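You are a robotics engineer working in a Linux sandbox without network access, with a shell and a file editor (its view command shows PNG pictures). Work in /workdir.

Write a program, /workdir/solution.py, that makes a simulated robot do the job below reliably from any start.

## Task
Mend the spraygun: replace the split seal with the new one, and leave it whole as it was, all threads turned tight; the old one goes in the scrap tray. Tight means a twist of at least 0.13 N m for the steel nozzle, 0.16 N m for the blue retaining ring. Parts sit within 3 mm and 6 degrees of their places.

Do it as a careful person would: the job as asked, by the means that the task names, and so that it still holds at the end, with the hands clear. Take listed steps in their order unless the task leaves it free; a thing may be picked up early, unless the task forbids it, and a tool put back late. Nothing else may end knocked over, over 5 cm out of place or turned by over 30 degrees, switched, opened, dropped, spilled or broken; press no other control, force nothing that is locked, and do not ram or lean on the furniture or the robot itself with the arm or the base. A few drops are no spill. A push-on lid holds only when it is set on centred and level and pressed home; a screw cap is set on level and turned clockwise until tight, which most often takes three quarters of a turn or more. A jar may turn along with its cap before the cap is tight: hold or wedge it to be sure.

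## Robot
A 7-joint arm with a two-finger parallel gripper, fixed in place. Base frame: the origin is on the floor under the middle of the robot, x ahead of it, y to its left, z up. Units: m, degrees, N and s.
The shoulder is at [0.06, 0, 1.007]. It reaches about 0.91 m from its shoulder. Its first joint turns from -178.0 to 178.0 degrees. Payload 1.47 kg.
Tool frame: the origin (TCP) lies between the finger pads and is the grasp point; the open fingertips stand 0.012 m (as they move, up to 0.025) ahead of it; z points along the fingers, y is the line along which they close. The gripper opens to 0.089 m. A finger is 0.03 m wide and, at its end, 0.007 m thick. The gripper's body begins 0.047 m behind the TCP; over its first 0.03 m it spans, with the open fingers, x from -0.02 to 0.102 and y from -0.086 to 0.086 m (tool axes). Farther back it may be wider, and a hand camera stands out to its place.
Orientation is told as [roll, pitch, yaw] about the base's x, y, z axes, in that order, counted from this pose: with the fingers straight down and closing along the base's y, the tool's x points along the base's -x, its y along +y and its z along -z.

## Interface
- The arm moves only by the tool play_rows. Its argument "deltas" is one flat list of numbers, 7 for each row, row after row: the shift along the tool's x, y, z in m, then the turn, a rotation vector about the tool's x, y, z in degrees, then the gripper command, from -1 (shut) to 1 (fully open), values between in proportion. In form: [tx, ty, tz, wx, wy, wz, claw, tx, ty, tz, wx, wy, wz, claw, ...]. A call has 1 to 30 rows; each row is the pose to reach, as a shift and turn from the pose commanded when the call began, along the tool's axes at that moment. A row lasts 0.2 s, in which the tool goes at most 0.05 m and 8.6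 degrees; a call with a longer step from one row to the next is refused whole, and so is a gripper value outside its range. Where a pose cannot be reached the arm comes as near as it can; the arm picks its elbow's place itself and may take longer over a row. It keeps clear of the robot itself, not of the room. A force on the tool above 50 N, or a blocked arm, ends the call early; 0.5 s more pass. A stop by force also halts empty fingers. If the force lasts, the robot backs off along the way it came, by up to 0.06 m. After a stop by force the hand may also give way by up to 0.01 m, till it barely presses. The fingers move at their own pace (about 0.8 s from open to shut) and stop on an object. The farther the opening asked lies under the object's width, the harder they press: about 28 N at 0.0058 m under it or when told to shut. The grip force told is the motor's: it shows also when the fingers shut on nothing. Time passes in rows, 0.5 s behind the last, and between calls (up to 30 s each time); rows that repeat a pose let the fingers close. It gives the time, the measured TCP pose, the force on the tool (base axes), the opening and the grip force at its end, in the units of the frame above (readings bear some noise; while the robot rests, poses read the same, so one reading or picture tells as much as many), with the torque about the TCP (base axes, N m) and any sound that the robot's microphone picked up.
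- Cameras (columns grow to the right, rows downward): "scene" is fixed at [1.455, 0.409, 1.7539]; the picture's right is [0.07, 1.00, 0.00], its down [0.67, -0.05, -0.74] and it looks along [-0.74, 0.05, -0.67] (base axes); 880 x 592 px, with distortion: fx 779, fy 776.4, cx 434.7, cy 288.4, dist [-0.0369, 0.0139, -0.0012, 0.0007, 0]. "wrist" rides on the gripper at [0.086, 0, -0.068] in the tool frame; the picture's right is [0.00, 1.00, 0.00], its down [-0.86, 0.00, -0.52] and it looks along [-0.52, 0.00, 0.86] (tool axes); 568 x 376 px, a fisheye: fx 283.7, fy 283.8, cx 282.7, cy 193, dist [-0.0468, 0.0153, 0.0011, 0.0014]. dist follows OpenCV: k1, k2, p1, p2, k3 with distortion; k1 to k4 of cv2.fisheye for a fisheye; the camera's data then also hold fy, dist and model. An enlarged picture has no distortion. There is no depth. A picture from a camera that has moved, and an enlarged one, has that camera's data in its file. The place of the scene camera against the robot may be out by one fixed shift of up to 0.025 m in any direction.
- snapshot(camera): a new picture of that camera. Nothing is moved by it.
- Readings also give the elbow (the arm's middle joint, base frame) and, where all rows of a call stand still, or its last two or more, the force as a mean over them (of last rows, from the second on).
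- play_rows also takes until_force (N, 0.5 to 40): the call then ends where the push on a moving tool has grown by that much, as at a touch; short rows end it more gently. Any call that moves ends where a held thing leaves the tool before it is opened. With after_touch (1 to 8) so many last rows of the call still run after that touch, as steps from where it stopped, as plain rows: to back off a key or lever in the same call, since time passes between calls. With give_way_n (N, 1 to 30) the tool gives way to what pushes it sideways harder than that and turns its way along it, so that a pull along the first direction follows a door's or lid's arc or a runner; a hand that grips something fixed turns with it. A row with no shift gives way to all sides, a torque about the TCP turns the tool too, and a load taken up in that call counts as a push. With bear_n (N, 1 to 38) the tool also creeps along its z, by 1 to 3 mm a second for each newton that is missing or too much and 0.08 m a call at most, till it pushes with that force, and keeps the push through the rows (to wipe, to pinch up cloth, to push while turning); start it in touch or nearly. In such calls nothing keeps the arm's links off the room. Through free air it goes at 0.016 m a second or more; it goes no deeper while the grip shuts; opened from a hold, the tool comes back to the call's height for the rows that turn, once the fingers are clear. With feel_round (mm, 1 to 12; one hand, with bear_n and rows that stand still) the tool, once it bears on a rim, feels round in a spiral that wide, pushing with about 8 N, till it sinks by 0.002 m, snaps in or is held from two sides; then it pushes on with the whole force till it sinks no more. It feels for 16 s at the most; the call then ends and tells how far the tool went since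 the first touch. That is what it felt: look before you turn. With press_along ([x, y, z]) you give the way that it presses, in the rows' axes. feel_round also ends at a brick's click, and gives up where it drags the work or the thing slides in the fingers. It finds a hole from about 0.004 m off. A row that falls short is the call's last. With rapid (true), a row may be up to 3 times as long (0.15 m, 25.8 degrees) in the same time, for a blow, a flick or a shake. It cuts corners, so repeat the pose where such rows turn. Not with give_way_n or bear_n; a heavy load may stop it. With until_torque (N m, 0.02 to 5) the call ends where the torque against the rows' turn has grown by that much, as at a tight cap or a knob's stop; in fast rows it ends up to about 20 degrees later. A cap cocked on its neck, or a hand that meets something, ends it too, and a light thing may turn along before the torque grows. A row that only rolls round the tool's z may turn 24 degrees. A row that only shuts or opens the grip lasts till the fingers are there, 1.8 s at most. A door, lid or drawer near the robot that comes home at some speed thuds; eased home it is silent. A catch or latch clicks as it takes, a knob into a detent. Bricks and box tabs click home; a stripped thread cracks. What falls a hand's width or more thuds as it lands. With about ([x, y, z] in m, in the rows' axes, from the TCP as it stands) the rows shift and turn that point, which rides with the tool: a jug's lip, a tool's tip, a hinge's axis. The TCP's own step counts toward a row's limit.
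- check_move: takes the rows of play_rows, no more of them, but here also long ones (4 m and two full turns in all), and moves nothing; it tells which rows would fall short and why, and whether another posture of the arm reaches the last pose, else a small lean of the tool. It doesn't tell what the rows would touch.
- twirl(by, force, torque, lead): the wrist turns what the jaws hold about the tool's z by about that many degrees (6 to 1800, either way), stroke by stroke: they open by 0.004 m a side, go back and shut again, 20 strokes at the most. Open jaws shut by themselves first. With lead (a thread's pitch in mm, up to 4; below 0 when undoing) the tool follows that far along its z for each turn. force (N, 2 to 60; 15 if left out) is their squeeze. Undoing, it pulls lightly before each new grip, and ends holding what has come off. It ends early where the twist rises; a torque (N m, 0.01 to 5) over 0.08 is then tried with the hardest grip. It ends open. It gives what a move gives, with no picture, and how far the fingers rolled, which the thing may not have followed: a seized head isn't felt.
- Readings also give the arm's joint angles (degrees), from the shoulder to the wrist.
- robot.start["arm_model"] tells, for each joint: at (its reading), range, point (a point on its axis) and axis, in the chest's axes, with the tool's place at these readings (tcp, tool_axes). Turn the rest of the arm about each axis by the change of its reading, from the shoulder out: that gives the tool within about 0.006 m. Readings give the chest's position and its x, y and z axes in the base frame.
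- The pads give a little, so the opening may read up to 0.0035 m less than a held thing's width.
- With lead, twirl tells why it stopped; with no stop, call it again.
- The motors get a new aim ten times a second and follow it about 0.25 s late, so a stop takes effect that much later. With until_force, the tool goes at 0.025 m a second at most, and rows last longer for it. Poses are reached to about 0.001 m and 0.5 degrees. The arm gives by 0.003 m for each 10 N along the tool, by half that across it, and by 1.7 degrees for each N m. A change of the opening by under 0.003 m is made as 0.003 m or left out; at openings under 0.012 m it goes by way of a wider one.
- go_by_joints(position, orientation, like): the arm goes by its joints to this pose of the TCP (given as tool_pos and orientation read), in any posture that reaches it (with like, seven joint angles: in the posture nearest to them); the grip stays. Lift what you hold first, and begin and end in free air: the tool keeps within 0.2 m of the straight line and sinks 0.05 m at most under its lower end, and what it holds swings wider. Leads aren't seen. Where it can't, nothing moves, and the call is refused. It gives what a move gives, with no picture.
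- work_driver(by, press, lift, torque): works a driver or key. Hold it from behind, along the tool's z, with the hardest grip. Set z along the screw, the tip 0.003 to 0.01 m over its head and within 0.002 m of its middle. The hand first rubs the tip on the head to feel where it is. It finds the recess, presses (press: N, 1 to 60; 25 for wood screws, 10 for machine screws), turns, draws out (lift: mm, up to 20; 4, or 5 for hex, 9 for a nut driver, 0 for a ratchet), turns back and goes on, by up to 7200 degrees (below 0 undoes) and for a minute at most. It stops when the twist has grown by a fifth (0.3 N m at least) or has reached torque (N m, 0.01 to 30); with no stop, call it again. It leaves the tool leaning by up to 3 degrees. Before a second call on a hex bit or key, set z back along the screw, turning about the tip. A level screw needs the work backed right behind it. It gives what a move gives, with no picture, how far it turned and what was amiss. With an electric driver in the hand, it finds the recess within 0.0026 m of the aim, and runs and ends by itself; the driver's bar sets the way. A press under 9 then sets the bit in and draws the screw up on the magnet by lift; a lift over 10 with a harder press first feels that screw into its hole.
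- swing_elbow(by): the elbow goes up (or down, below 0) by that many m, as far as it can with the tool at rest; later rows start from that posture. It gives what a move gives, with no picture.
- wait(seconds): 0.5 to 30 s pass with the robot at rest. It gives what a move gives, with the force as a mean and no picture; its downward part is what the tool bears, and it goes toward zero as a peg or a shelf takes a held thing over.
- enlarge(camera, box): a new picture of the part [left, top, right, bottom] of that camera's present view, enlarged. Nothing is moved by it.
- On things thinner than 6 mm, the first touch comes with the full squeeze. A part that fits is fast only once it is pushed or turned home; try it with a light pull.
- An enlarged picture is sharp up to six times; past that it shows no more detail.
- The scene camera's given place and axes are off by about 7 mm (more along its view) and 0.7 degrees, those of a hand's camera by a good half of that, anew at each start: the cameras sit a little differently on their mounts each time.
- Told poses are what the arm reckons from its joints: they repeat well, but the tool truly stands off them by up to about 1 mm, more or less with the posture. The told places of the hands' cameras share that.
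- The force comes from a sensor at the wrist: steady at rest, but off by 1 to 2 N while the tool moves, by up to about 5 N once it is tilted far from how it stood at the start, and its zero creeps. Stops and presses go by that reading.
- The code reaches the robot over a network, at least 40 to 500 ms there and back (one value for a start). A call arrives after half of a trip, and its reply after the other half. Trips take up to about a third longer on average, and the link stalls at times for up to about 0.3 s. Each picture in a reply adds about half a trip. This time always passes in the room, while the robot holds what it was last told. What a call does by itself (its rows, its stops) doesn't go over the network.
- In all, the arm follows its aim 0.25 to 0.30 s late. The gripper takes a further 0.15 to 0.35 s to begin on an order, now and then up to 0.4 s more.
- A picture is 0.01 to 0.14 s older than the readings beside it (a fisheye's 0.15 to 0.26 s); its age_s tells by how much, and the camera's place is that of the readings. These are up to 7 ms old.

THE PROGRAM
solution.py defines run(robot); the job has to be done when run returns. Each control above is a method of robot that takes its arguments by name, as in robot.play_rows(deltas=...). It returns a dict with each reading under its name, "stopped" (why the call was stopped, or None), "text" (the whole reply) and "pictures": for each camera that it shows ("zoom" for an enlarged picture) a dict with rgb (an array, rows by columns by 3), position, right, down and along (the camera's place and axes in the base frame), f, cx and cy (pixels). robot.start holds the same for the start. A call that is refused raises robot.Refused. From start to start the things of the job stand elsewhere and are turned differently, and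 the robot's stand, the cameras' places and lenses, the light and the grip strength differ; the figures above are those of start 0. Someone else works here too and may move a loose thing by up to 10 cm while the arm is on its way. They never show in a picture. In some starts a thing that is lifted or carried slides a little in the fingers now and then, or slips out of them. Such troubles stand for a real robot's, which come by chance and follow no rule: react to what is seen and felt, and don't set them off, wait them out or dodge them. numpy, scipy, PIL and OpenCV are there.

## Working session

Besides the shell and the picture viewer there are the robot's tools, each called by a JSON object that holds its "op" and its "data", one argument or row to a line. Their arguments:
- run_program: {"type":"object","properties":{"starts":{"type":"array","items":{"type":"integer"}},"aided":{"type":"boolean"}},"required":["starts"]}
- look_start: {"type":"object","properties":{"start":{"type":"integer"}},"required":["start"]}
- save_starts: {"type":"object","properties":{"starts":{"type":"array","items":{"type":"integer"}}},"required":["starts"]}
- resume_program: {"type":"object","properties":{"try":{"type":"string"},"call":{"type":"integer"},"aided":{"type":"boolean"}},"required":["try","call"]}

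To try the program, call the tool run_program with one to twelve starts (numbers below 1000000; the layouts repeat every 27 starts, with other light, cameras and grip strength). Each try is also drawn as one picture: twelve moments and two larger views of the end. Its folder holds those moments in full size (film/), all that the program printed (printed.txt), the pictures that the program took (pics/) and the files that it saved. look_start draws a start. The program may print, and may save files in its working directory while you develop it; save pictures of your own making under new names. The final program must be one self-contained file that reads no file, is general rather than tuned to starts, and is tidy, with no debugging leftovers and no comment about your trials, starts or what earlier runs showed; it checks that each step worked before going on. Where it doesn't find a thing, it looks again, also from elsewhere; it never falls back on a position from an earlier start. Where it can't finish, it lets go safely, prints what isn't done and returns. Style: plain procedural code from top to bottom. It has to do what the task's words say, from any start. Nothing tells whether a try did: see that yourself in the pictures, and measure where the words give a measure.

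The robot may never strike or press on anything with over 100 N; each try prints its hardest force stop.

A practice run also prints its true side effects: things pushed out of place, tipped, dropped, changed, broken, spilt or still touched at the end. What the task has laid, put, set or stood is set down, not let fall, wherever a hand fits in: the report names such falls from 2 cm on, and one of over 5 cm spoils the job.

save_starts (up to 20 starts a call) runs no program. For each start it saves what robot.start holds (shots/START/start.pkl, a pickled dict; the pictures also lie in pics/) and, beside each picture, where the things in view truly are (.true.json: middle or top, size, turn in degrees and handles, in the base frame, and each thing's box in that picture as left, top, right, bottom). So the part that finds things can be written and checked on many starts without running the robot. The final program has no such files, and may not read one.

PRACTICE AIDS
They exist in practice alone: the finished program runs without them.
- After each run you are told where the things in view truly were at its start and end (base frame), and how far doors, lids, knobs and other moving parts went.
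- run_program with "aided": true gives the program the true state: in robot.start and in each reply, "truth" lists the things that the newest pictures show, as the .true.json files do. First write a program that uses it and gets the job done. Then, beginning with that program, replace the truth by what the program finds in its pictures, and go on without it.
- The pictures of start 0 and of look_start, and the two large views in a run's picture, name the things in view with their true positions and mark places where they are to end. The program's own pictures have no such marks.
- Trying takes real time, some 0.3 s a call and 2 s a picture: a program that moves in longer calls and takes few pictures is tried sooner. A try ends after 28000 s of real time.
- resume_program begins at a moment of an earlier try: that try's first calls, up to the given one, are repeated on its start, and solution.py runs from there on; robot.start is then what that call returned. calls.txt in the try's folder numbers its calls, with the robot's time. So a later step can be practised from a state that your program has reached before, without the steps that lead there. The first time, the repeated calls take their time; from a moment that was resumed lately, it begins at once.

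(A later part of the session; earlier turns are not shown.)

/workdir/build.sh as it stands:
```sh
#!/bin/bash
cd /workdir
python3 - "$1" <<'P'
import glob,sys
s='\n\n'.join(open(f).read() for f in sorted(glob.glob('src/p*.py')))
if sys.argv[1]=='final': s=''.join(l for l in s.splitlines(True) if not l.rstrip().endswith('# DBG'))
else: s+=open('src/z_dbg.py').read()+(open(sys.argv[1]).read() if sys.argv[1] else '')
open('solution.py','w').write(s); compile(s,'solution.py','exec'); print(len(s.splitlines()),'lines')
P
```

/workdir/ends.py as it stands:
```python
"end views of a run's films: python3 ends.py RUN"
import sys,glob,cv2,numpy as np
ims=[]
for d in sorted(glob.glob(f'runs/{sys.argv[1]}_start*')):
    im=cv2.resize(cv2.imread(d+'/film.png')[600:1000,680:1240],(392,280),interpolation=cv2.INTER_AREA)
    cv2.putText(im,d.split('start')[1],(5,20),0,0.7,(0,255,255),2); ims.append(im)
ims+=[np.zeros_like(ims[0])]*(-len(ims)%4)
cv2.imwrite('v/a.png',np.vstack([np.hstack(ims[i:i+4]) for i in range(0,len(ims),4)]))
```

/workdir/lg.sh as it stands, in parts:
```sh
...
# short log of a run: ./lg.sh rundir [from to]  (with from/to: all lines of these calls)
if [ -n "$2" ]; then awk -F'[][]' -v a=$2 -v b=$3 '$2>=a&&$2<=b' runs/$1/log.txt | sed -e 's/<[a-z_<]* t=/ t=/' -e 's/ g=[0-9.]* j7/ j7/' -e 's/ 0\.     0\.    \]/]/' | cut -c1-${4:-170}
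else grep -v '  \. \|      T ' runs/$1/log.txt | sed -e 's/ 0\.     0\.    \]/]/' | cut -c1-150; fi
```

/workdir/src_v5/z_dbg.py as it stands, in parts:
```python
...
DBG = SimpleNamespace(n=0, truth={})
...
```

{"op": "run_program", "data": {
  "starts": [120,126,131,104,105,106],
  "aided": true
}}

```text
start 120: the program ran to its end; ended at 1023 s after 392 calls; force stops 0; side effects: none; picture: runs/026_start120/film.png
truly, at the start (base frame, m): new seal middle [0.52, 0.246, 0.744], turned -42.0 degrees; brass air cap middle [0.537, 0.156, 0.911], turned 45.0 degrees; blue retaining ring middle [0.537, 0.156, 0.883], turned 45.0 degrees; scrap tray top [0.663, 0.097, 0.744], turned 41.0 degrees
truly, at the end (base frame, m): brass air cap middle [0.538, 0.156, 0.911], turned 46.0 degrees; steel nozzle middle [0.537, 0.156, 0.905], turned 15.0 degrees; blue retaining ring middle [0.537, 0.156, 0.883], turned -112.0 degrees; split seal middle [0.666, 0.099, 0.748], turned 65.0 degrees; scrap tray top [0.663, 0.097, 0.744], turned 41.0 degrees; scrap tray middle [0.663, 0.097, 0.751], turned 41.0 degrees
The nozzle is tight at 0.21 N m.
The retaining ring is tight at 0.26 N m.
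The spraygun has its new seal and is whole and tight again; the old seal is in the scrap tray.

start 126: the program ran to its end; ended at 931 s after 398 calls; force stops 0; side effects: none; picture: runs/026_start126/film.png
truly, at the start (base frame, m): new seal middle [0.106, 0.568, 0.744], turned -14.0 degrees; brass air cap middle [0.226, 0.594, 0.911], turned -45.0 degrees; blue retaining ring middle [0.226, 0.594, 0.883], turned -45.0 degrees; scrap tray top [0.328, 0.505, 0.744], turned -38.0 degrees; leaflet middle [0.517, 0.218, 0.873], turned -43.0 degrees
truly, at the end (base frame, m): brass air cap middle [0.227, 0.594, 0.911], turned -45.0 degrees; steel nozzle middle [0.226, 0.594, 0.905], turned -41.0 degrees; blue retaining ring middle [0.226, 0.594, 0.883], turned 54.0 degrees; split seal middle [0.328, 0.506, 0.748], turned -98.0 degrees; scrap tray top [0.328, 0.505, 0.744], turned -38.0 degrees; scrap tray middle [0.328, 0.505, 0.751], turned -38.0 degrees
The nozzle is tight at 0.21 N m.
The retaining ring is tight at 0.25 N m.
The spraygun has its new seal and is whole and tight again; the old seal is in the scrap tray.

start 131: the program ran to its end; ended at 959 s after 440 calls; force stops 0; side effects: none; picture: runs/026_start131/film.png
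truly, at the start (base frame, m): new seal middle [0.207, 0.524, 0.744], turned -4.0 degrees; brass air cap middle [0.332, 0.488, 0.911], turned -45.0 degrees; blue retaining ring middle [0.332, 0.488, 0.883], turned -45.0 degrees; scrap tray top [0.313, 0.303, 0.744], turned -70.0 degrees
truly, at the end (base frame, m): brass air cap middle [0.333, 0.489, 0.911], turned -45.0 degrees; steel nozzle middle [0.332, 0.488, 0.905], turned -136.0 degrees; blue retaining ring middle [0.332, 0.488, 0.883], turned 49.0 degrees; split seal middle [0.312, 0.306, 0.748], turned -22.0 degrees; scrap tray top [0.313, 0.303, 0.744], turned -70.0 degrees; scrap tray middle [0.313, 0.303, 0.751], turned -70.0 degrees
The nozzle is tight at 0.22 N m.
The retaining ring is tight at 0.27 N m.
The spraygun has its new seal and is whole and tight again; the old seal is in the scrap tray.

start 104: the program ran to its end; ended at 878 s after 397 calls; force stops 0; side effects: none; picture: runs/026_start104/film.png
truly, at the start (base frame, m): new seal middle [0.207, 0.524, 0.744], turned -4.0 degrees; brass air cap middle [0.332, 0.488, 0.911], turned -45.0 degrees; blue retaining ring middle [0.332, 0.488, 0.883], turned -45.0 degrees; scrap tray top [0.313, 0.303, 0.744], turned -70.0 degrees
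truly, at the end (base frame, m): brass air cap middle [0.333, 0.488, 0.911], turned -45.0 degrees; steel nozzle middle [0.332, 0.488, 0.905], turned -95.0 degrees; blue retaining ring middle [0.332, 0.488, 0.883], turned 50.0 degrees; split seal middle [0.311, 0.306, 0.748], turned -22.0 degrees; scrap tray top [0.313, 0.303, 0.744], turned -70.0 degrees; scrap tray middle [0.313, 0.303, 0.751], turned -70.0 degrees
The nozzle is tight at 0.21 N m.
The retaining ring is tight at 0.27 N m.
The spraygun has its new seal and is whole and tight again; the old seal is in the scrap tray.

start 105: the program ran to its end; ended at 986 s after 414 calls; force stops 0; side effects: none; picture: runs/026_start105/film.png
truly, at the start (base frame, m): new seal middle [0.177, 0.419, 0.744], turned 119.0 degrees; brass air cap middle [0.262, 0.488, 0.911], turned -45.0 degrees; blue retaining ring middle [0.262, 0.488, 0.883], turned -45.0 degrees; scrap tray top [0.227, 0.306, 0.744], turned -56.0 degrees; scrap tray middle [0.227, 0.306, 0.751], turned -56.0 degrees
truly, at the end (base frame, m): brass air cap middle [0.262, 0.488, 0.911], turned -44.0 degrees; steel nozzle middle [0.262, 0.488, 0.905], turned 15.0 degrees; blue retaining ring middle [0.262, 0.488, 0.883], turned -130.0 degrees; split seal middle [0.225, 0.308, 0.748], turned -96.0 degrees; scrap tray top [0.227, 0.306, 0.744], turned -56.0 degrees; scrap tray middle [0.227, 0.306, 0.751], turned -56.0 degrees
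The air cap has slipped out of the fingers.
The nozzle is tight at 0.20 N m.
The retaining ring is tight at 0.26 N m.
The spraygun has its new seal and is whole and tight again; the old seal is in the scrap tray.

start 106: the program ran to its end; ended at 1008 s after 397 calls; force stops 0; side effects: none; picture: runs/026_start106/film.png
truly, at the start (base frame, m): new seal middle [0.22, 0.336, 0.744], turned -35.0 degrees; brass air cap middle [0.297, 0.453, 0.911], turned -45.0 degrees; blue retaining ring middle [0.297, 0.453, 0.883], turned -45.0 degrees; scrap tray top [0.345, 0.313, 0.744], turned -55.0 degrees
truly, at the end (base frame, m): brass air cap middle [0.297, 0.453, 0.911], turned -45.0 degrees; steel nozzle middle [0.297, 0.453, 0.905], turned -95.0 degrees; blue retaining ring middle [0.297, 0.453, 0.883], turned 53.0 degrees; split seal middle [0.345, 0.314, 0.748], turned 1.0 degrees; scrap tray top [0.345, 0.313, 0.744], turned -55.0 degrees; scrap tray middle [0.345, 0.313, 0.751], turned -55.0 degrees
The nozzle is tight at 0.20 N m.
The retaining ring is tight at 0.24 N m.
The spraygun has its new seal and is whole and tight again; the old seal is in the scrap tray.
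```

```bash
cd /workdir
for s in 120 126 131 104 105 106; do grep -h "TWIST" runs/026_start$s/log.txt | sed -e 's/.*TWIST //' | awk -v s=$s '{n=NF; printf "%s %s ... %s %s %s %s %s\n", s, $1, $(n-4), $(n-3), $(n-2), $(n-1), $n}' | tr '\n' ';'; echo; done
echo; for s in 120 126 131 104 105 106; do echo -n "$s: "; for p in "black air baffle" "new seal"; do grep " T $p" runs/026_start$s/log.txt | sed -n '1p;$p' | sed -e "s/.* T $p//" -e 's/ \[[^[]*$//' | tr '\n' '>'; echo -n " | "; done; echo; done
./build.sh final; cp -r src src_v5; cp solution.py final_v5.py; grep -c "dbg\|DBG\|truth\|open(" solution.py; awk 'length>120' solution.py | wc -l; grep -n "^ *#" solution.py | cut -c1-140
```

```text
120 nozzle ... 0.15, 0.15, 0.19, 0.21, 0.23];120 retaining ... 0.18, 0.21, 0.23, 0.26, 0.29];
126 nozzle ... 0.07, 0.15, 0.17, 0.21, 0.24];126 retaining ... 0.23, 0.04, -0.02, 0.03, 0.29];
131 nozzle ... 0.03, 0.08, 0.13, 0.18, 0.26];131 retaining ... 0.04, 0.05, 0.08, 0.1, 0.15];131 retaining ... 0.01, 0.1, 0.26, 0.27, 0.28];
104 nozzle ... 0.2125 [0.15, 0.21, 0.21, 0.21];104 retaining ... 0.04, -0.04, 0.26, 0.27, 0.3];
105 nozzle ... 0.13, 0.17, 0.17, 0.2, 0.23];105 retaining ... -0.04, 0.21, 0.24, 0.26, 0.27];
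106 nozzle ... 0.16, 0.2, 0.17, 0.21, 0.24];106 retaining ... ring 0.245 [0.22, 0.24, 0.27];

120:  [0.537, 0.156, 0.888] 45.0 0> [0.538, 0.156, 0.888] 45.0 0> |  [0.52, 0.246, 0.744] -42.0 0> [0.538, 0.155, 0.879] -44.0 0> | 
126:  [0.226, 0.594, 0.888] -45.0 0> [0.227, 0.594, 0.888] -45.0 0> |  [0.106, 0.568, 0.744] -14.0 0> [0.226, 0.594, 0.879] -14.0 0> | 
131:  [0.332, 0.488, 0.888] -45.0 0> [0.333, 0.488, 0.888] -45.0 0> |  [0.207, 0.524, 0.744] -4.0 0> [0.332, 0.488, 0.879] -3.0 0> | 
104:  [0.332, 0.488, 0.888] -45.0 0> [0.333, 0.488, 0.888] -44.0 0> |  [0.207, 0.524, 0.744] -4.0 0> [0.333, 0.488, 0.879] -3.0 0> | 
105:  [0.262, 0.488, 0.888] -45.0 0> [0.262, 0.489, 0.888] -45.0 0> |  [0.177, 0.419, 0.744] 119.0 0> [0.262, 0.488, 0.879] 119.0 0> | 
106:  [0.297, 0.453, 0.888] -45.0 0> [0.297, 0.453, 0.888] -45.0 0> |  [0.22, 0.336, 0.744] -35.0 0> [0.298, 0.453, 0.879] -35.0 0> | 
1675 lines
0
0
19:# Each part has
20:#   its height; drums (radius, foot, top), rims (radius, height) and cones (two rims each): its outline;
21:#   face: a circle on its top face;
22:#   tint: its red, blue and brightness against the bench, if even; width and hold: where the fingers take it;
23:#   seat: the height of its foot over that of the fitted ring; clear: how far over its seat it is free of the gun;
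24:#   tilts: how its axis may stand when it has fallen over;
25:#   and a thread (pitch in mm, length, least twist in N m) or the angle after which its looks repeat.
47:# The gun and its holder as boxes (x from, x to, half width, top) over the bench, with the handle along -x.
62:# The map of the bench: its steps and size, and the least and the most that a nameless thing on it is taken to rise.
101:# ---------------------------------------------------------------- cameras
160:# ---------------------------------------------------------------- outlines of turned parts
415:# ---------------------------------------------------------------- colours
569:# ---------------------------------------------------------------- the arm
731:# ---------------------------------------------------------------- taking pictures
760:# ---------------------------------------------------------------- room for the hand
870:# ---------------------------------------------------------------- holds
1060:# ---------------------------------------------------------------- finding the gun and what lies round it
1322:# ---------------------------------------------------------------- handling the parts
1617:# ---------------------------------------------------------------- the job
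```

{"op": "run_program", "data": {
  "starts": [132,133,134,135,136,137,138,139,140,141,142,143]
}}

```text
start 132: the program ran to its end; ended at 1004 s after 419 calls; force stops 0; side effects: none; picture: runs/027_start132/film.png
truly, at the start (base frame, m): new seal middle [0.177, 0.419, 0.744], turned 119.0 degrees; brass air cap middle [0.262, 0.488, 0.911], turned -45.0 degrees; blue retaining ring middle [0.262, 0.488, 0.883], turned -45.0 degrees; scrap tray top [0.226, 0.306, 0.744], turned -56.0 degrees
truly, at the end (base frame, m): brass air cap middle [0.262, 0.489, 0.911], turned -45.0 degrees; steel nozzle middle [0.262, 0.488, 0.905], turned 10.0 degrees; blue retaining ring middle [0.262, 0.488, 0.883], turned 12.0 degrees; split seal middle [0.224, 0.308, 0.748], turned -95.0 degrees; scrap tray top [0.226, 0.306, 0.744], turned -56.0 degrees; scrap tray middle [0.226, 0.306, 0.751], turned -56.0 degrees
The nozzle is tight at 0.21 N m.
The retaining ring is tight at 0.24 N m.
The spraygun has its new seal and is whole and tight again; the old seal is in the scrap tray.

start 133: the program ran to its end; ended at 1213 s after 559 calls; force stops 0; side effects: none; picture: runs/027_start133/film.png
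truly, at the start (base frame, m): new seal middle [0.22, 0.336, 0.744], turned -35.0 degrees; brass air cap middle [0.297, 0.453, 0.911], turned -45.0 degrees; blue retaining ring middle [0.297, 0.453, 0.883], turned -45.0 degrees; scrap tray top [0.345, 0.313, 0.744], turned -55.0 degrees
truly, at the end (base frame, m): brass air cap middle [0.297, 0.453, 0.911], turned -45.0 degrees; steel nozzle middle [0.297, 0.453, 0.905], turned -27.0 degrees; blue retaining ring middle [0.297, 0.453, 0.883], turned -99.0 degrees; split seal middle [0.343, 0.316, 0.748], turned -100.0 degrees; scrap tray top [0.345, 0.313, 0.744], turned -55.0 degrees; scrap tray middle [0.345, 0.313, 0.751], turned -55.0 degrees
The nozzle has slipped out of the fingers.
The nozzle is tight at 0.20 N m.
The retaining ring has slipped out of the fingers.
The retaining ring is tight at 0.26 N m.
The spraygun has its new seal and is whole and tight again; the old seal is in the scrap tray.

start 134: the program ran to its end; ended at 1016 s after 380 calls; force stops 0; side effects: none; picture: runs/027_start134/film.png
truly, at the start (base frame, m): new seal middle [0.189, 0.549, 0.744], turned 43.0 degrees; brass air cap middle [0.27, 0.59, 0.911], turned 90.0 degrees; blue retaining ring middle [0.27, 0.59, 0.883], turned 90.0 degrees; scrap tray top [0.409, 0.578, 0.744], turned -57.0 degrees
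truly, at the end (base frame, m): brass air cap middle [0.27, 0.59, 0.911], turned 90.0 degrees; steel nozzle middle [0.27, 0.59, 0.905], turned 99.0 degrees; blue retaining ring middle [0.27, 0.59, 0.883], turned 178.0 degrees; split seal middle [0.412, 0.578, 0.748], turned 28.0 degrees; scrap tray top [0.409, 0.578, 0.744], turned -57.0 degrees; scrap tray middle [0.409, 0.578, 0.751], turned -57.0 degrees
The nozzle is tight at 0.21 N m.
The retaining ring is tight at 0.26 N m.
The spraygun has its new seal and is whole and tight again; the old seal is in the scrap tray.

start 135: the program ran to its end; ended at 1022 s after 421 calls; force stops 0; side effects: none; picture: runs/027_start135/film.png
truly, at the start (base frame, m): new seal middle [0.486, 0.574, 0.744], turned -114.0 degrees; brass air cap middle [0.368, 0.594, 0.911], turned -45.0 degrees; blue retaining ring middle [0.368, 0.594, 0.883], turned -45.0 degrees; scrap tray top [0.252, 0.492, 0.744], turned -77.0 degrees
truly, at the end (base frame, m): brass air cap middle [0.367, 0.594, 0.911], turned -44.0 degrees; steel nozzle middle [0.368, 0.594, 0.905], turned 48.0 degrees; blue retaining ring middle [0.368, 0.594, 0.883], turned 170.0 degrees; split seal middle [0.251, 0.495, 0.748], turned -118.0 degrees; scrap tray top [0.252, 0.492, 0.744], turned -77.0 degrees; scrap tray middle [0.252, 0.492, 0.751], turned -77.0 degrees
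The nozzle is tight at 0.20 N m.
The retaining ring is tight at 0.24 N m.
The spraygun has its new seal and is whole and tight again; the old seal is in the scrap tray.

start 136: the program ran to its end; ended at 943 s after 399 calls; force stops 0; side effects: none; picture: runs/027_start136/film.png
truly, at the start (base frame, m): new seal middle [0.661, 0.111, 0.744], turned -27.0 degrees; brass air cap middle [0.58, 0.21, 0.911], turned -90.0 degrees; blue retaining ring middle [0.58, 0.21, 0.883], turned -90.0 degrees; scrap tray top [0.441, 0.174, 0.744], turned -77.0 degrees
truly, at the end (base frame, m): brass air cap middle [0.58, 0.21, 0.911], turned -90.0 degrees; steel nozzle middle [0.58, 0.21, 0.905], turned -153.0 degrees; blue retaining ring middle [0.58, 0.21, 0.883], turned -30.0 degrees; split seal middle [0.441, 0.176, 0.748], turned -37.0 degrees; scrap tray top [0.441, 0.174, 0.744], turned -77.0 degrees; scrap tray middle [0.441, 0.174, 0.751], turned -77.0 degrees
The nozzle is tight at 0.21 N m.
The retaining ring is tight at 0.25 N m.
The spraygun has its new seal and is whole and tight again; the old seal is in the scrap tray.

start 137: the program ran to its end; ended at 1194 s after 538 calls; force stops 0; side effects: none; picture: runs/027_start137/film.png
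truly, at the start (base frame, m): new seal middle [0.216, 0.512, 0.744], turned 83.0 degrees; brass air cap middle [0.262, 0.629, 0.911], turned -45.0 degrees; blue retaining ring middle [0.262, 0.629, 0.883], turned -45.0 degrees; scrap tray top [0.381, 0.555, 0.744], turned -46.0 degrees
truly, at the end (base frame, m): brass air cap middle [0.262, 0.629, 0.911], turned 136.0 degrees; steel nozzle middle [0.262, 0.629, 0.905], turned -46.0 degrees; blue retaining ring middle [0.262, 0.629, 0.883], turned 53.0 degrees; split seal middle [0.38, 0.559, 0.748], turned -46.0 degrees; scrap tray top [0.381, 0.555, 0.744], turned -46.0 degrees; scrap tray middle [0.381, 0.555, 0.751], turned -46.0 degrees
The baffle has slipped out of the fingers.
The nozzle is tight at 0.20 N m.
The air cap has slipped out of the fingers.
The retaining ring is tight at 0.24 N m.
The spraygun has its new seal and is whole and tight again; the old seal is in the scrap tray.

start 138: the program ran to its end; ended at 914 s after 401 calls; force stops 0; side effects: none; picture: runs/027_start138/film.png
truly, at the start (base frame, m): new seal middle [0.046, 0.44, 0.744], turned 45.0 degrees; brass air cap middle [0.226, 0.523, 0.911], turned -45.0 degrees; blue retaining ring middle [0.226, 0.523, 0.883], turned -45.0 degrees; scrap tray top [0.269, 0.345, 0.744], turned -47.0 degrees
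truly, at the end (base frame, m): brass air cap middle [0.226, 0.523, 0.911], turned -43.0 degrees; steel nozzle middle [0.226, 0.523, 0.905], turned -75.0 degrees; blue retaining ring middle [0.226, 0.523, 0.883], turned 53.0 degrees; split seal middle [0.268, 0.347, 0.748], turned -2.0 degrees; scrap tray top [0.269, 0.345, 0.744], turned -47.0 degrees; scrap tray middle [0.269, 0.345, 0.751], turned -47.0 degrees
The nozzle is tight at 0.21 N m.
The retaining ring is tight at 0.25 N m.
The spraygun has its new seal and is whole and tight again; the old seal is in the scrap tray.

start 139: the program ran to its end; ended at 921 s after 400 calls; force stops 0; side effects: none; picture: runs/027_start139/film.png
truly, at the start (base frame, m): new seal middle [0.115, 0.422, 0.744], turned -46.0 degrees; brass air cap middle [0.262, 0.488, 0.911], turned -45.0 degrees; blue retaining ring middle [0.262, 0.488, 0.883], turned -45.0 degrees; scrap tray top [0.204, 0.359, 0.744], turned 49.0 degrees; leaflet middle [0.556, 0.111, 0.873], turned -43.0 degrees
truly, at the end (base frame, m): brass air cap middle [0.262, 0.488, 0.911], turned -44.0 degrees; steel nozzle middle [0.262, 0.488, 0.905], turned -96.0 degrees; blue retaining ring middle [0.262, 0.488, 0.883], turned 33.0 degrees; split seal middle [0.206, 0.36, 0.748], turned -126.0 degrees; scrap tray top [0.204, 0.359, 0.744], turned 49.0 degrees; scrap tray middle [0.204, 0.359, 0.751], turned 49.0 degrees
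The nozzle is tight at 0.22 N m.
The retaining ring is tight at 0.26 N m.
The spraygun has its new seal and is whole and tight again; the old seal is in the scrap tray.

start 140: the program ran to its end; ended at 859 s after 376 calls; force stops 0; side effects: none; picture: runs/027_start140/film.png
truly, at the start (base frame, m): new seal middle [0.268, 0.457, 0.744], turned 42.0 degrees; brass air cap middle [0.368, 0.523, 0.911], turned -45.0 degrees; blue retaining ring middle [0.368, 0.523, 0.883], turned -45.0 degrees; scrap tray top [0.39, 0.367, 0.744], turned -69.0 degrees
truly, at the end (base frame, m): brass air cap middle [0.368, 0.524, 0.911], turned -44.0 degrees; steel nozzle middle [0.368, 0.523, 0.905], turned -33.0 degrees; blue retaining ring middle [0.368, 0.523, 0.883], turned 32.0 degrees; split seal middle [0.389, 0.369, 0.748], turned -143.0 degrees; scrap tray top [0.39, 0.367, 0.744], turned -69.0 degrees; scrap tray middle [0.39, 0.367, 0.751], turned -69.0 degrees
The nozzle is tight at 0.20 N m.
The retaining ring is tight at 0.25 N m.
The spraygun has its new seal and is whole and tight again; the old seal is in the scrap tray.

start 141: the program ran to its end; ended at 1073 s after 432 calls; force stops 0; side effects: none; picture: runs/027_start141/film.png
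truly, at the start (base frame, m): new seal middle [0.063, 0.56, 0.744], turned 91.0 degrees; brass air cap middle [0.191, 0.629, 0.911], turned -45.0 degrees; blue retaining ring middle [0.191, 0.629, 0.883], turned -45.0 degrees; scrap tray top [0.254, 0.469, 0.744], turned -40.0 degrees
truly, at the end (base frame, m): brass air cap middle [0.191, 0.63, 0.911], turned -44.0 degrees; steel nozzle middle [0.191, 0.629, 0.905], turned -25.0 degrees; blue retaining ring middle [0.191, 0.629, 0.883], turned 76.0 degrees; split seal middle [0.252, 0.47, 0.748], turned -116.0 degrees; scrap tray top [0.254, 0.469, 0.744], turned -40.0 degrees; scrap tray middle [0.254, 0.469, 0.751], turned -40.0 degrees
The nozzle is tight at 0.21 N m.
The retaining ring is tight at 0.25 N m.
The spraygun has its new seal and is whole and tight again; the old seal is in the scrap tray.

start 142: the program ran to its end; ended at 1077 s after 496 calls; force stops 0; side effects: none; picture: runs/027_start142/film.png
truly, at the start (base frame, m): new seal middle [0.188, 0.568, 0.744], turned 147.0 degrees; brass air cap middle [0.297, 0.523, 0.911], turned -45.0 degrees; blue retaining ring middle [0.297, 0.523, 0.883], turned -45.0 degrees; scrap tray top [0.292, 0.338, 0.744], turned -23.0 degrees
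truly, at the end (base frame, m): brass air cap middle [0.297, 0.523, 0.911], turned -46.0 degrees; steel nozzle middle [0.297, 0.523, 0.905], turned -114.0 degrees; blue retaining ring middle [0.297, 0.523, 0.883], turned 55.0 degrees; split seal middle [0.291, 0.338, 0.748], turned -25.0 degrees; scrap tray top [0.292, 0.338, 0.744], turned -23.0 degrees; scrap tray middle [0.292, 0.338, 0.751], turned -23.0 degrees
The nozzle is tight at 0.22 N m.
The retaining ring has slipped out of the fingers.
The retaining ring is tight at 0.24 N m.
The spraygun has its new seal and is whole and tight again; the old seal is in the scrap tray.

start 143: the program ran to its end; ended at 929 s after 384 calls; force stops 0; side effects: none; picture: runs/027_start143/film.png
truly, at the start (base frame, m): new seal middle [0.069, 0.671, 0.744], turned 32.0 degrees; brass air cap middle [0.191, 0.629, 0.911], turned -45.0 degrees; steel nozzle middle [0.191, 0.629, 0.905], turned -45.0 degrees; blue retaining ring middle [0.191, 0.629, 0.883], turned -45.0 degrees; scrap tray top [0.106, 0.519, 0.744], turned -29.0 degrees
truly, at the end (base frame, m): brass air cap middle [0.191, 0.63, 0.911], turned -45.0 degrees; steel nozzle middle [0.191, 0.629, 0.905], turned -106.0 degrees; blue retaining ring middle [0.191, 0.629, 0.883], turned 28.0 degrees; split seal middle [0.106, 0.52, 0.748], turned -26.0 degrees; scrap tray top [0.106, 0.519, 0.744], turned -29.0 degrees; scrap tray middle [0.106, 0.519, 0.751], turned -29.0 degrees; leaflet middle [0.347, 0.3, 0.873], turned -49.0 degrees
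The nozzle is tight at 0.21 N m.
The retaining ring is tight at 0.26 N m.
The spraygun has its new seal and is whole and tight again; the old seal is in the scrap tray.
```

```bash
cd /workdir; python3 ends.py 027 && cmp solution.py final_v5.py && echo same
```

```text
same
```

View /workdir/v/a.png

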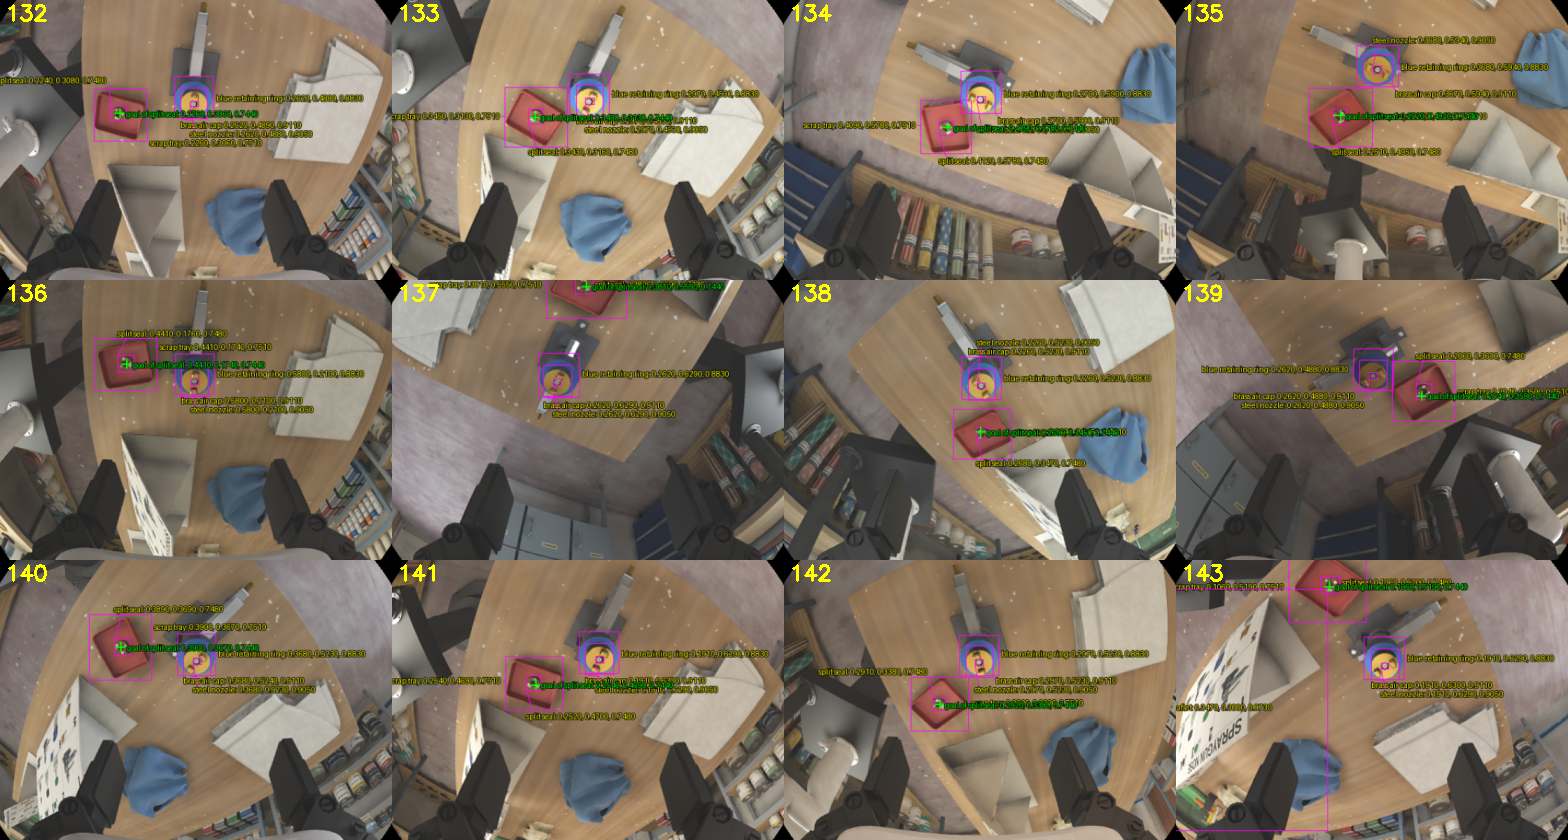

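{"op": "run_program", "data": {
  "starts": [144,145,146,147,148,149,150,151,152,153,154,155]
}}

```text
start 144: the program ran to its end; ended at 969 s after 466 calls; force stops 0; side effects: none; picture: runs/028_start144/film.png
truly, at the start (base frame, m): new seal middle [0.141, 0.49, 0.744], turned 11.0 degrees; brass air cap middle [0.262, 0.488, 0.911], turned -45.0 degrees; steel nozzle middle [0.262, 0.488, 0.905], turned -45.0 degrees; blue retaining ring middle [0.262, 0.488, 0.883], turned -45.0 degrees; scrap tray top [0.277, 0.321, 0.744], turned -34.0 degrees; scrap tray middle [0.277, 0.321, 0.751], turned -34.0 degrees
truly, at the end (base frame, m): brass air cap middle [0.261, 0.488, 0.911], turned -46.0 degrees; steel nozzle middle [0.262, 0.488, 0.905], turned -112.0 degrees; blue retaining ring middle [0.262, 0.488, 0.883], turned 52.0 degrees; split seal middle [0.274, 0.322, 0.748], turned 20.0 degrees; scrap tray top [0.277, 0.321, 0.744], turned -34.0 degrees; scrap tray middle [0.277, 0.321, 0.751], turned -34.0 degrees
The baffle has slipped out of the fingers.
The nozzle is tight at 0.20 N m.
The retaining ring is tight at 0.25 N m.
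The spraygun has its new seal and is whole and tight again; the old seal is in the scrap tray.

start 145: the program ran to its end; ended at 847 s after 366 calls; force stops 0; side effects: none; picture: runs/028_start145/film.png
truly, at the start (base frame, m): new seal middle [0.673, 0.247, 0.744], turned -161.0 degrees; brass air cap middle [0.58, 0.16, 0.911], turned -90.0 degrees; blue retaining ring middle [0.58, 0.16, 0.883], turned -90.0 degrees; scrap tray top [0.457, 0.033, 0.744], turned -56.0 degrees
truly, at the end (base frame, m): brass air cap middle [0.581, 0.16, 0.911], turned -89.0 degrees; steel nozzle middle [0.58, 0.16, 0.905], turned -160.0 degrees; blue retaining ring middle [0.58, 0.16, 0.883], turned 8.0 degrees; split seal middle [0.456, 0.035, 0.748], turned -47.0 degrees; scrap tray top [0.457, 0.033, 0.744], turned -56.0 degrees; scrap tray middle [0.457, 0.033, 0.751], turned -56.0 degrees
The nozzle is tight at 0.20 N m.
The retaining ring is tight at 0.26 N m.
The spraygun has its new seal and is whole and tight again; the old seal is in the scrap tray.

start 146: the program ran to its end; ended at 896 s after 450 calls; force stops 0; side effects: none; picture: runs/028_start146/film.png
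truly, at the start (base frame, m): new seal middle [0.045, 0.459, 0.744], turned 122.0 degrees; brass air cap middle [0.262, 0.488, 0.911], turned -45.0 degrees; blue retaining ring middle [0.262, 0.488, 0.883], turned -45.0 degrees; scrap tray top [0.186, 0.323, 0.744], turned -55.0 degrees
truly, at the end (base frame, m): brass air cap middle [0.262, 0.487, 0.911], turned -44.0 degrees; steel nozzle middle [0.262, 0.488, 0.905], turned -128.0 degrees; blue retaining ring middle [0.262, 0.488, 0.883], turned 53.0 degrees; split seal middle [0.189, 0.323, 0.748], turned -103.0 degrees; scrap tray top [0.186, 0.323, 0.744], turned -55.0 degrees; scrap tray middle [0.186, 0.323, 0.751], turned -55.0 degrees
The nozzle is tight at 0.22 N m.
The retaining ring is tight at 0.26 N m.
The spraygun has its new seal and is whole and tight again; the old seal is in the scrap tray.

start 147: the program ran to its end; ended at 866 s after 370 calls; force stops 0; side effects: none; picture: runs/028_start147/film.png
truly, at the start (base frame, m): new seal middle [0.52, 0.246, 0.744], turned -42.0 degrees; brass air cap middle [0.537, 0.156, 0.911], turned 45.0 degrees; blue retaining ring middle [0.537, 0.156, 0.883], turned 45.0 degrees; scrap tray top [0.663, 0.097, 0.744], turned 41.0 degrees; folded white shorts middle [0.295, 0.402, 0.764], turned -134.0 degrees; folded white shorts middle [0.28, 0.397, 0.748], turned -136.0 degrees
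truly, at the end (base frame, m): brass air cap middle [0.538, 0.156, 0.911], turned 46.0 degrees; steel nozzle middle [0.537, 0.156, 0.905], turned 15.0 degrees; blue retaining ring middle [0.537, 0.156, 0.883], turned 157.0 degrees; split seal middle [0.665, 0.099, 0.748], turned 57.0 degrees; scrap tray top [0.663, 0.097, 0.744], turned 41.0 degrees; scrap tray middle [0.663, 0.097, 0.751], turned 41.0 degrees
The nozzle is tight at 0.21 N m.
The retaining ring is tight at 0.25 N m.
The spraygun has its new seal and is whole and tight again; the old seal is in the scrap tray.

start 148: the program ran to its end; ended at 925 s after 394 calls; force stops 0; side effects: none; picture: runs/028_start148/film.png
truly, at the start (base frame, m): new seal middle [0.072, 0.54, 0.744], turned -148.0 degrees; brass air cap middle [0.262, 0.559, 0.911], turned -45.0 degrees; blue retaining ring middle [0.262, 0.559, 0.883], turned -45.0 degrees; scrap tray top [0.328, 0.425, 0.744], turned -70.0 degrees
truly, at the end (base frame, m): brass air cap middle [0.261, 0.559, 0.911], turned -45.0 degrees; steel nozzle middle [0.262, 0.559, 0.905], turned -64.0 degrees; blue retaining ring middle [0.262, 0.559, 0.883], turned 54.0 degrees; split seal middle [0.332, 0.424, 0.748], turned -97.0 degrees; scrap tray top [0.328, 0.425, 0.744], turned -70.0 degrees; scrap tray middle [0.328, 0.425, 0.751], turned -70.0 degrees
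The nozzle is tight at 0.20 N m.
The retaining ring is tight at 0.24 N m.
The spraygun has its new seal and is whole and tight again; the old seal is in the scrap tray.

start 149: the program ran to its end; ended at 1066 s after 408 calls; force stops 0; side effects: none; picture: runs/028_start149/film.png
truly, at the start (base frame, m): new seal middle [0.187, 0.446, 0.744], turned 145.0 degrees; brass air cap middle [0.262, 0.629, 0.911], turned -45.0 degrees; blue retaining ring middle [0.262, 0.629, 0.883], turned -45.0 degrees; scrap tray top [0.29, 0.48, 0.744], turned -41.0 degrees; scrap tray middle [0.29, 0.48, 0.751], turned -41.0 degrees; leaflet middle [0.5, 0.263, 0.873], turned -50.0 degrees
truly, at the end (base frame, m): brass air cap middle [0.261, 0.63, 0.911], turned -46.0 degrees; steel nozzle middle [0.262, 0.629, 0.905], turned 18.0 degrees; blue retaining ring middle [0.262, 0.629, 0.883], turned -130.0 degrees; split seal middle [0.288, 0.481, 0.748], turned -109.0 degrees; scrap tray top [0.29, 0.48, 0.744], turned -41.0 degrees; scrap tray middle [0.29, 0.48, 0.751], turned -41.0 degrees
The nozzle is tight at 0.20 N m.
The retaining ring is tight at 0.26 N m.
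The spraygun has its new seal and is whole and tight again; the old seal is in the scrap tray.

start 150: the program ran to its end; ended at 1040 s after 410 calls; force stops 0; side effects: none; picture: runs/028_start150/film.png
truly, at the start (base frame, m): new seal middle [0.555, 0.079, 0.744], turned -12.0 degrees; brass air cap middle [0.58, -0.04, 0.911], turned -90.0 degrees; blue retaining ring middle [0.58, -0.04, 0.883], turned -90.0 degrees; scrap tray top [0.622, -0.197, 0.744], turned -76.0 degrees
truly, at the end (base frame, m): brass air cap middle [0.579, -0.04, 0.911], turned -90.0 degrees; steel nozzle middle [0.58, -0.04, 0.905], turned -119.0 degrees; blue retaining ring middle [0.58, -0.04, 0.883], turned 160.0 degrees; split seal middle [0.621, -0.196, 0.748], turned -108.0 degrees; scrap tray top [0.622, -0.197, 0.744], turned -76.0 degrees; scrap tray middle [0.622, -0.197, 0.751], turned -76.0 degrees
The nozzle is tight at 0.20 N m.
The retaining ring is tight at 0.26 N m.
The spraygun has its new seal and is whole and tight again; the old seal is in the scrap tray.

start 151: the program ran to its end; ended at 920 s after 386 calls; force stops 0; side effects: none; picture: runs/028_start151/film.png
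truly, at the start (base frame, m): new seal middle [0.499, 0.36, 0.744], turned -62.0 degrees; brass air cap middle [0.58, 0.241, 0.911], turned -45.0 degrees; blue retaining ring middle [0.58, 0.241, 0.883], turned -45.0 degrees; scrap tray top [0.659, 0.122, 0.744], turned -80.0 degrees
truly, at the end (base frame, m): brass air cap middle [0.58, 0.241, 0.911], turned -46.0 degrees; blue retaining ring middle [0.58, 0.241, 0.883], turned -22.0 degrees; split seal middle [0.659, 0.124, 0.748], turned -114.0 degrees; scrap tray top [0.659, 0.122, 0.744], turned -80.0 degrees; scrap tray middle [0.659, 0.122, 0.751], turned -80.0 degrees
The nozzle is tight at 0.20 N m.
The retaining ring is tight at 0.26 N m.
The spraygun has its new seal and is whole and tight again; the old seal is in the scrap tray.

start 152: the program ran to its end; ended at 1031 s after 409 calls; force stops 0; side effects: none; picture: runs/028_start152/film.png
truly, at the start (base frame, m): new seal middle [0.213, 0.486, 0.744], turned -31.0 degrees; brass air cap middle [0.226, 0.594, 0.911], turned -45.0 degrees; blue retaining ring middle [0.226, 0.594, 0.883], turned -45.0 degrees; scrap tray top [0.341, 0.464, 0.744], turned -52.0 degrees
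truly, at the end (base frame, m): brass air cap middle [0.226, 0.594, 0.911], turned -45.0 degrees; steel nozzle middle [0.226, 0.594, 0.905], turned -56.0 degrees; blue retaining ring middle [0.226, 0.594, 0.883], turned 53.0 degrees; split seal middle [0.341, 0.464, 0.748], turned 117.0 degrees; scrap tray top [0.341, 0.464, 0.744], turned -52.0 degrees; scrap tray middle [0.341, 0.464, 0.751], turned -52.0 degrees
The nozzle is tight at 0.19 N m.
The retaining ring is tight at 0.25 N m.
The spraygun has its new seal and is whole and tight again; the old seal is in the scrap tray.

start 153: the program ran to its end; ended at 1024 s after 424 calls; force stops 0; side effects: none; picture: runs/028_start153/film.png
truly, at the start (base frame, m): new seal middle [0.106, 0.568, 0.744], turned -14.0 degrees; brass air cap middle [0.226, 0.594, 0.911], turned -45.0 degrees; blue retaining ring middle [0.226, 0.594, 0.883], turned -45.0 degrees; scrap tray top [0.328, 0.505, 0.744], turned -38.0 degrees; leaflet middle [0.517, 0.218, 0.873], turned -43.0 degrees
truly, at the end (base frame, m): brass air cap middle [0.226, 0.594, 0.911], turned -47.0 degrees; steel nozzle middle [0.226, 0.594, 0.905], turned -39.0 degrees; blue retaining ring middle [0.226, 0.594, 0.883], turned 16.0 degrees; split seal middle [0.329, 0.507, 0.748], turned 68.0 degrees; scrap tray top [0.328, 0.505, 0.744], turned -38.0 degrees; scrap tray middle [0.328, 0.505, 0.751], turned -38.0 degrees
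The nozzle is tight at 0.20 N m.
The retaining ring is tight at 0.25 N m.
The spraygun has its new seal and is whole and tight again; the old seal is in the scrap tray.

start 154: the program ran to its end; ended at 906 s after 400 calls; force stops 0; side effects: none; picture: runs/028_start154/film.png
truly, at the start (base frame, m): new seal middle [0.56, 0.195, 0.744], turned -161.0 degrees; brass air cap middle [0.63, 0.31, 0.911], turned -90.0 degrees; blue retaining ring middle [0.63, 0.31, 0.883], turned -90.0 degrees; scrap tray top [0.497, 0.396, 0.744], turned -59.0 degrees; leaflet middle [0.548, -0.084, 0.873], turned -105.0 degrees
truly, at the end (base frame, m): brass air cap middle [0.63, 0.309, 0.911], turned -91.0 degrees; steel nozzle middle [0.63, 0.31, 0.905], turned 139.0 degrees; blue retaining ring middle [0.63, 0.31, 0.883], turned -8.0 degrees; split seal middle [0.495, 0.398, 0.748], turned -90.0 degrees; scrap tray top [0.497, 0.396, 0.744], turned -59.0 degrees; scrap tray middle [0.497, 0.396, 0.751], turned -59.0 degrees
The nozzle is tight at 0.20 N m.
The retaining ring is tight at 0.27 N m.
The spraygun has its new seal and is whole and tight again; the old seal is in the scrap tray.

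start 155: the program ran to its end; ended at 925 s after 382 calls; force stops 0; side effects: none; picture: runs/028_start155/film.png
truly, at the start (base frame, m): new seal middle [0.456, 0.517, 0.744], turned 96.0 degrees; brass air cap middle [0.368, 0.594, 0.911], turned -45.0 degrees; blue retaining ring middle [0.368, 0.594, 0.883], turned -45.0 degrees; scrap tray top [0.264, 0.482, 0.744], turned 10.0 degrees; scrap tray middle [0.264, 0.482, 0.751], turned 10.0 degrees
truly, at the end (base frame, m): brass air cap middle [0.368, 0.594, 0.911], turned -44.0 degrees; steel nozzle middle [0.368, 0.594, 0.905], turned 52.0 degrees; blue retaining ring middle [0.368, 0.594, 0.883], turned -7.0 degrees; split seal middle [0.262, 0.481, 0.748], turned -48.0 degrees; scrap tray top [0.264, 0.482, 0.744], turned 10.0 degrees; scrap tray middle [0.264, 0.482, 0.751], turned 10.0 degrees
The nozzle is tight at 0.21 N m.
The retaining ring is tight at 0.26 N m.
The spraygun has its new seal and is whole and tight again; the old seal is in the scrap tray.
```

```bash
cd /workdir && cmp solution.py final_v5.py && echo same && wc -l solution.py && python3 ends.py 028 && ls -la v/a.png
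```

```text
same
1675 solution.py
-rw-r--r-- 1 agent agent 1943299 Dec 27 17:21 v/a.png
```

View /workdir/v/a.png

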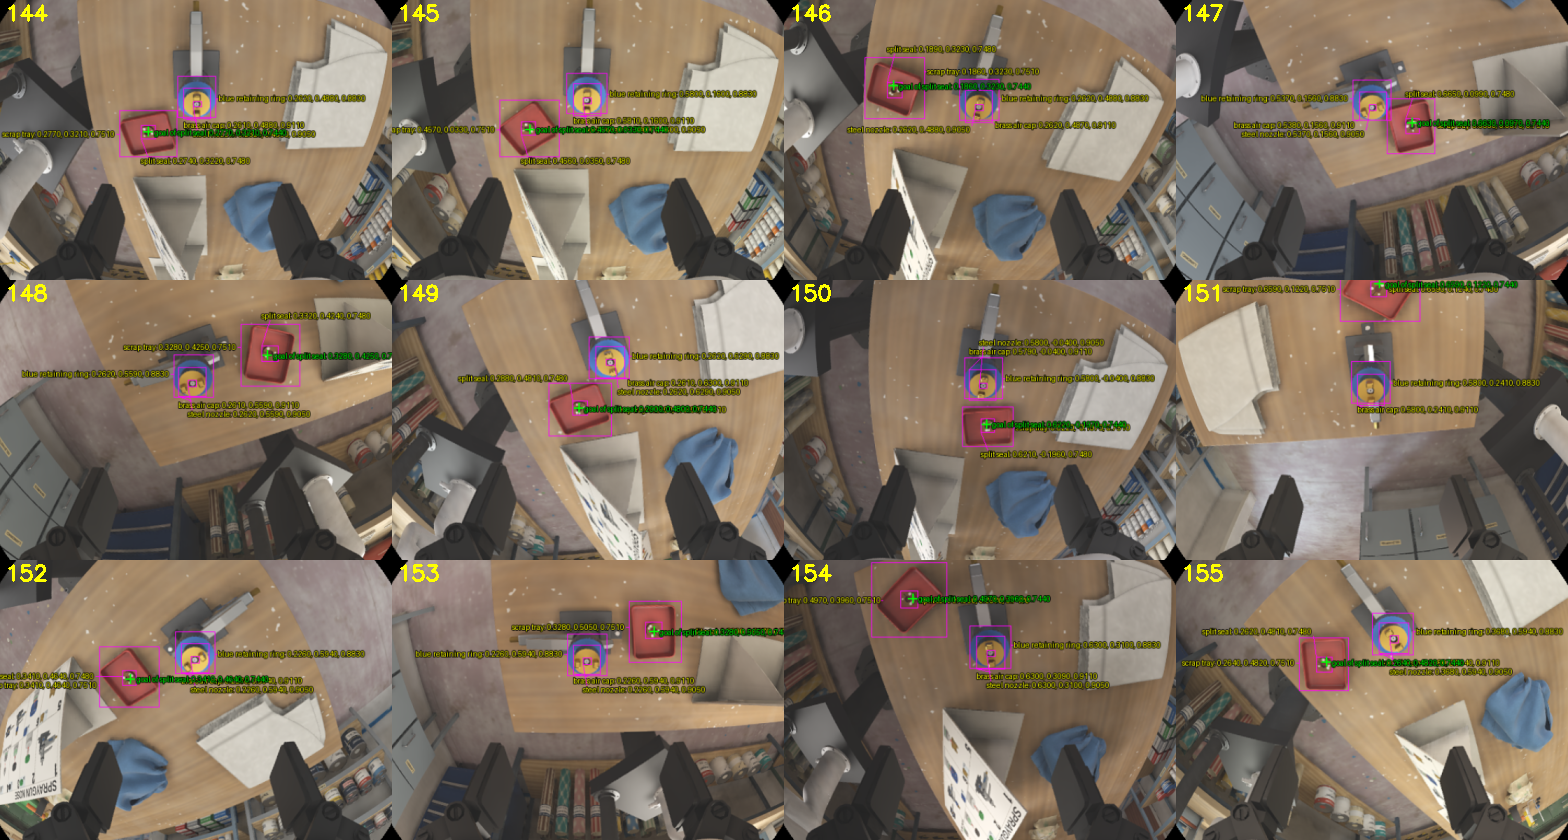

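```bash
cd /workdir && cat ends.py; ls; ls -d */ | head -50; find . -maxdepth 3 -path '*028*' | head -40
```

```text
"end views of a run's films: python3 ends.py RUN"
import sys,glob,cv2,numpy as np
ims=[]
for d in sorted(glob.glob(f'runs/{sys.argv[1]}_start*')):
    im=cv2.resize(cv2.imread(d+'/film.png')[600:1000,680:1240],(392,280),interpolation=cv2.INTER_AREA)
    cv2.putText(im,d.split('start')[1],(5,20),0,0.7,(0,255,255),2); ims.append(im)
ims+=[np.zeros_like(ims[0])]*(-len(ims)%4)
cv2.imwrite('v/a.png',np.vstack([np.hstack(ims[i:i+4]) for i in range(0,len(ims),4)]))
build.sh
devlib.py
ds.py
ed.py
ends.py
ev.sh
ev2.sh
final_v4.py
final_v5.py
lg.sh
mk.sh
mont.py
pics
runs
shots
show.sh
sm.py
solution.py
src
src_v1
src_v2
src_v3
src_v4
src_v5
start0
t1.py
t10.py
t2.py
t3.py
t4.py
t5.py
t6.py
t7.py
t8.py
t9.py
v
vt.py
x
pics/
runs/
shots/
src/
src_v1/
src_v2/
src_v3/
src_v4/
src_v5/
start0/
v/
x/
./runs/028_start154
./runs/028_start154/film
./runs/028_start154/calls.txt
./runs/028_start154/solution.py
./runs/028_start154/printed.txt
./runs/028_start154/pics
./runs/028_start154/film.png
./runs/028_start149
./runs/028_start149/film
./runs/028_start149/calls.txt
./runs/028_start149/solution.py
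./runs/028_start149/printed.txt
./runs/028_start149/pics
./runs/028_start149/film.png
./runs/028_start152
./runs/028_start152/film
./runs/028_start152/calls.txt
./runs/028_start152/solution.py
./runs/028_start152/printed.txt
./runs/028_start152/pics
./runs/028_start152/film.png
./runs/028_start148
./runs/028_start148/film
./runs/028_start148/calls.txt
./runs/028_start148/solution.py
./runs/028_start148/printed.txt
./runs/028_start148/pics
./runs/028_start148/film.png
./runs/028_start144
./runs/028_start144/film
./runs/028_start144/calls.txt
./runs/028_start144/solution.py
./runs/028_start144/printed.txt
./runs/028_start144/pics
./runs/028_start144/film.png
./runs/028_start145
./runs/028_start145/film
./runs/028_start145/calls.txt
./runs/028_start145/solution.py
./runs/028_start145/printed.txt
```

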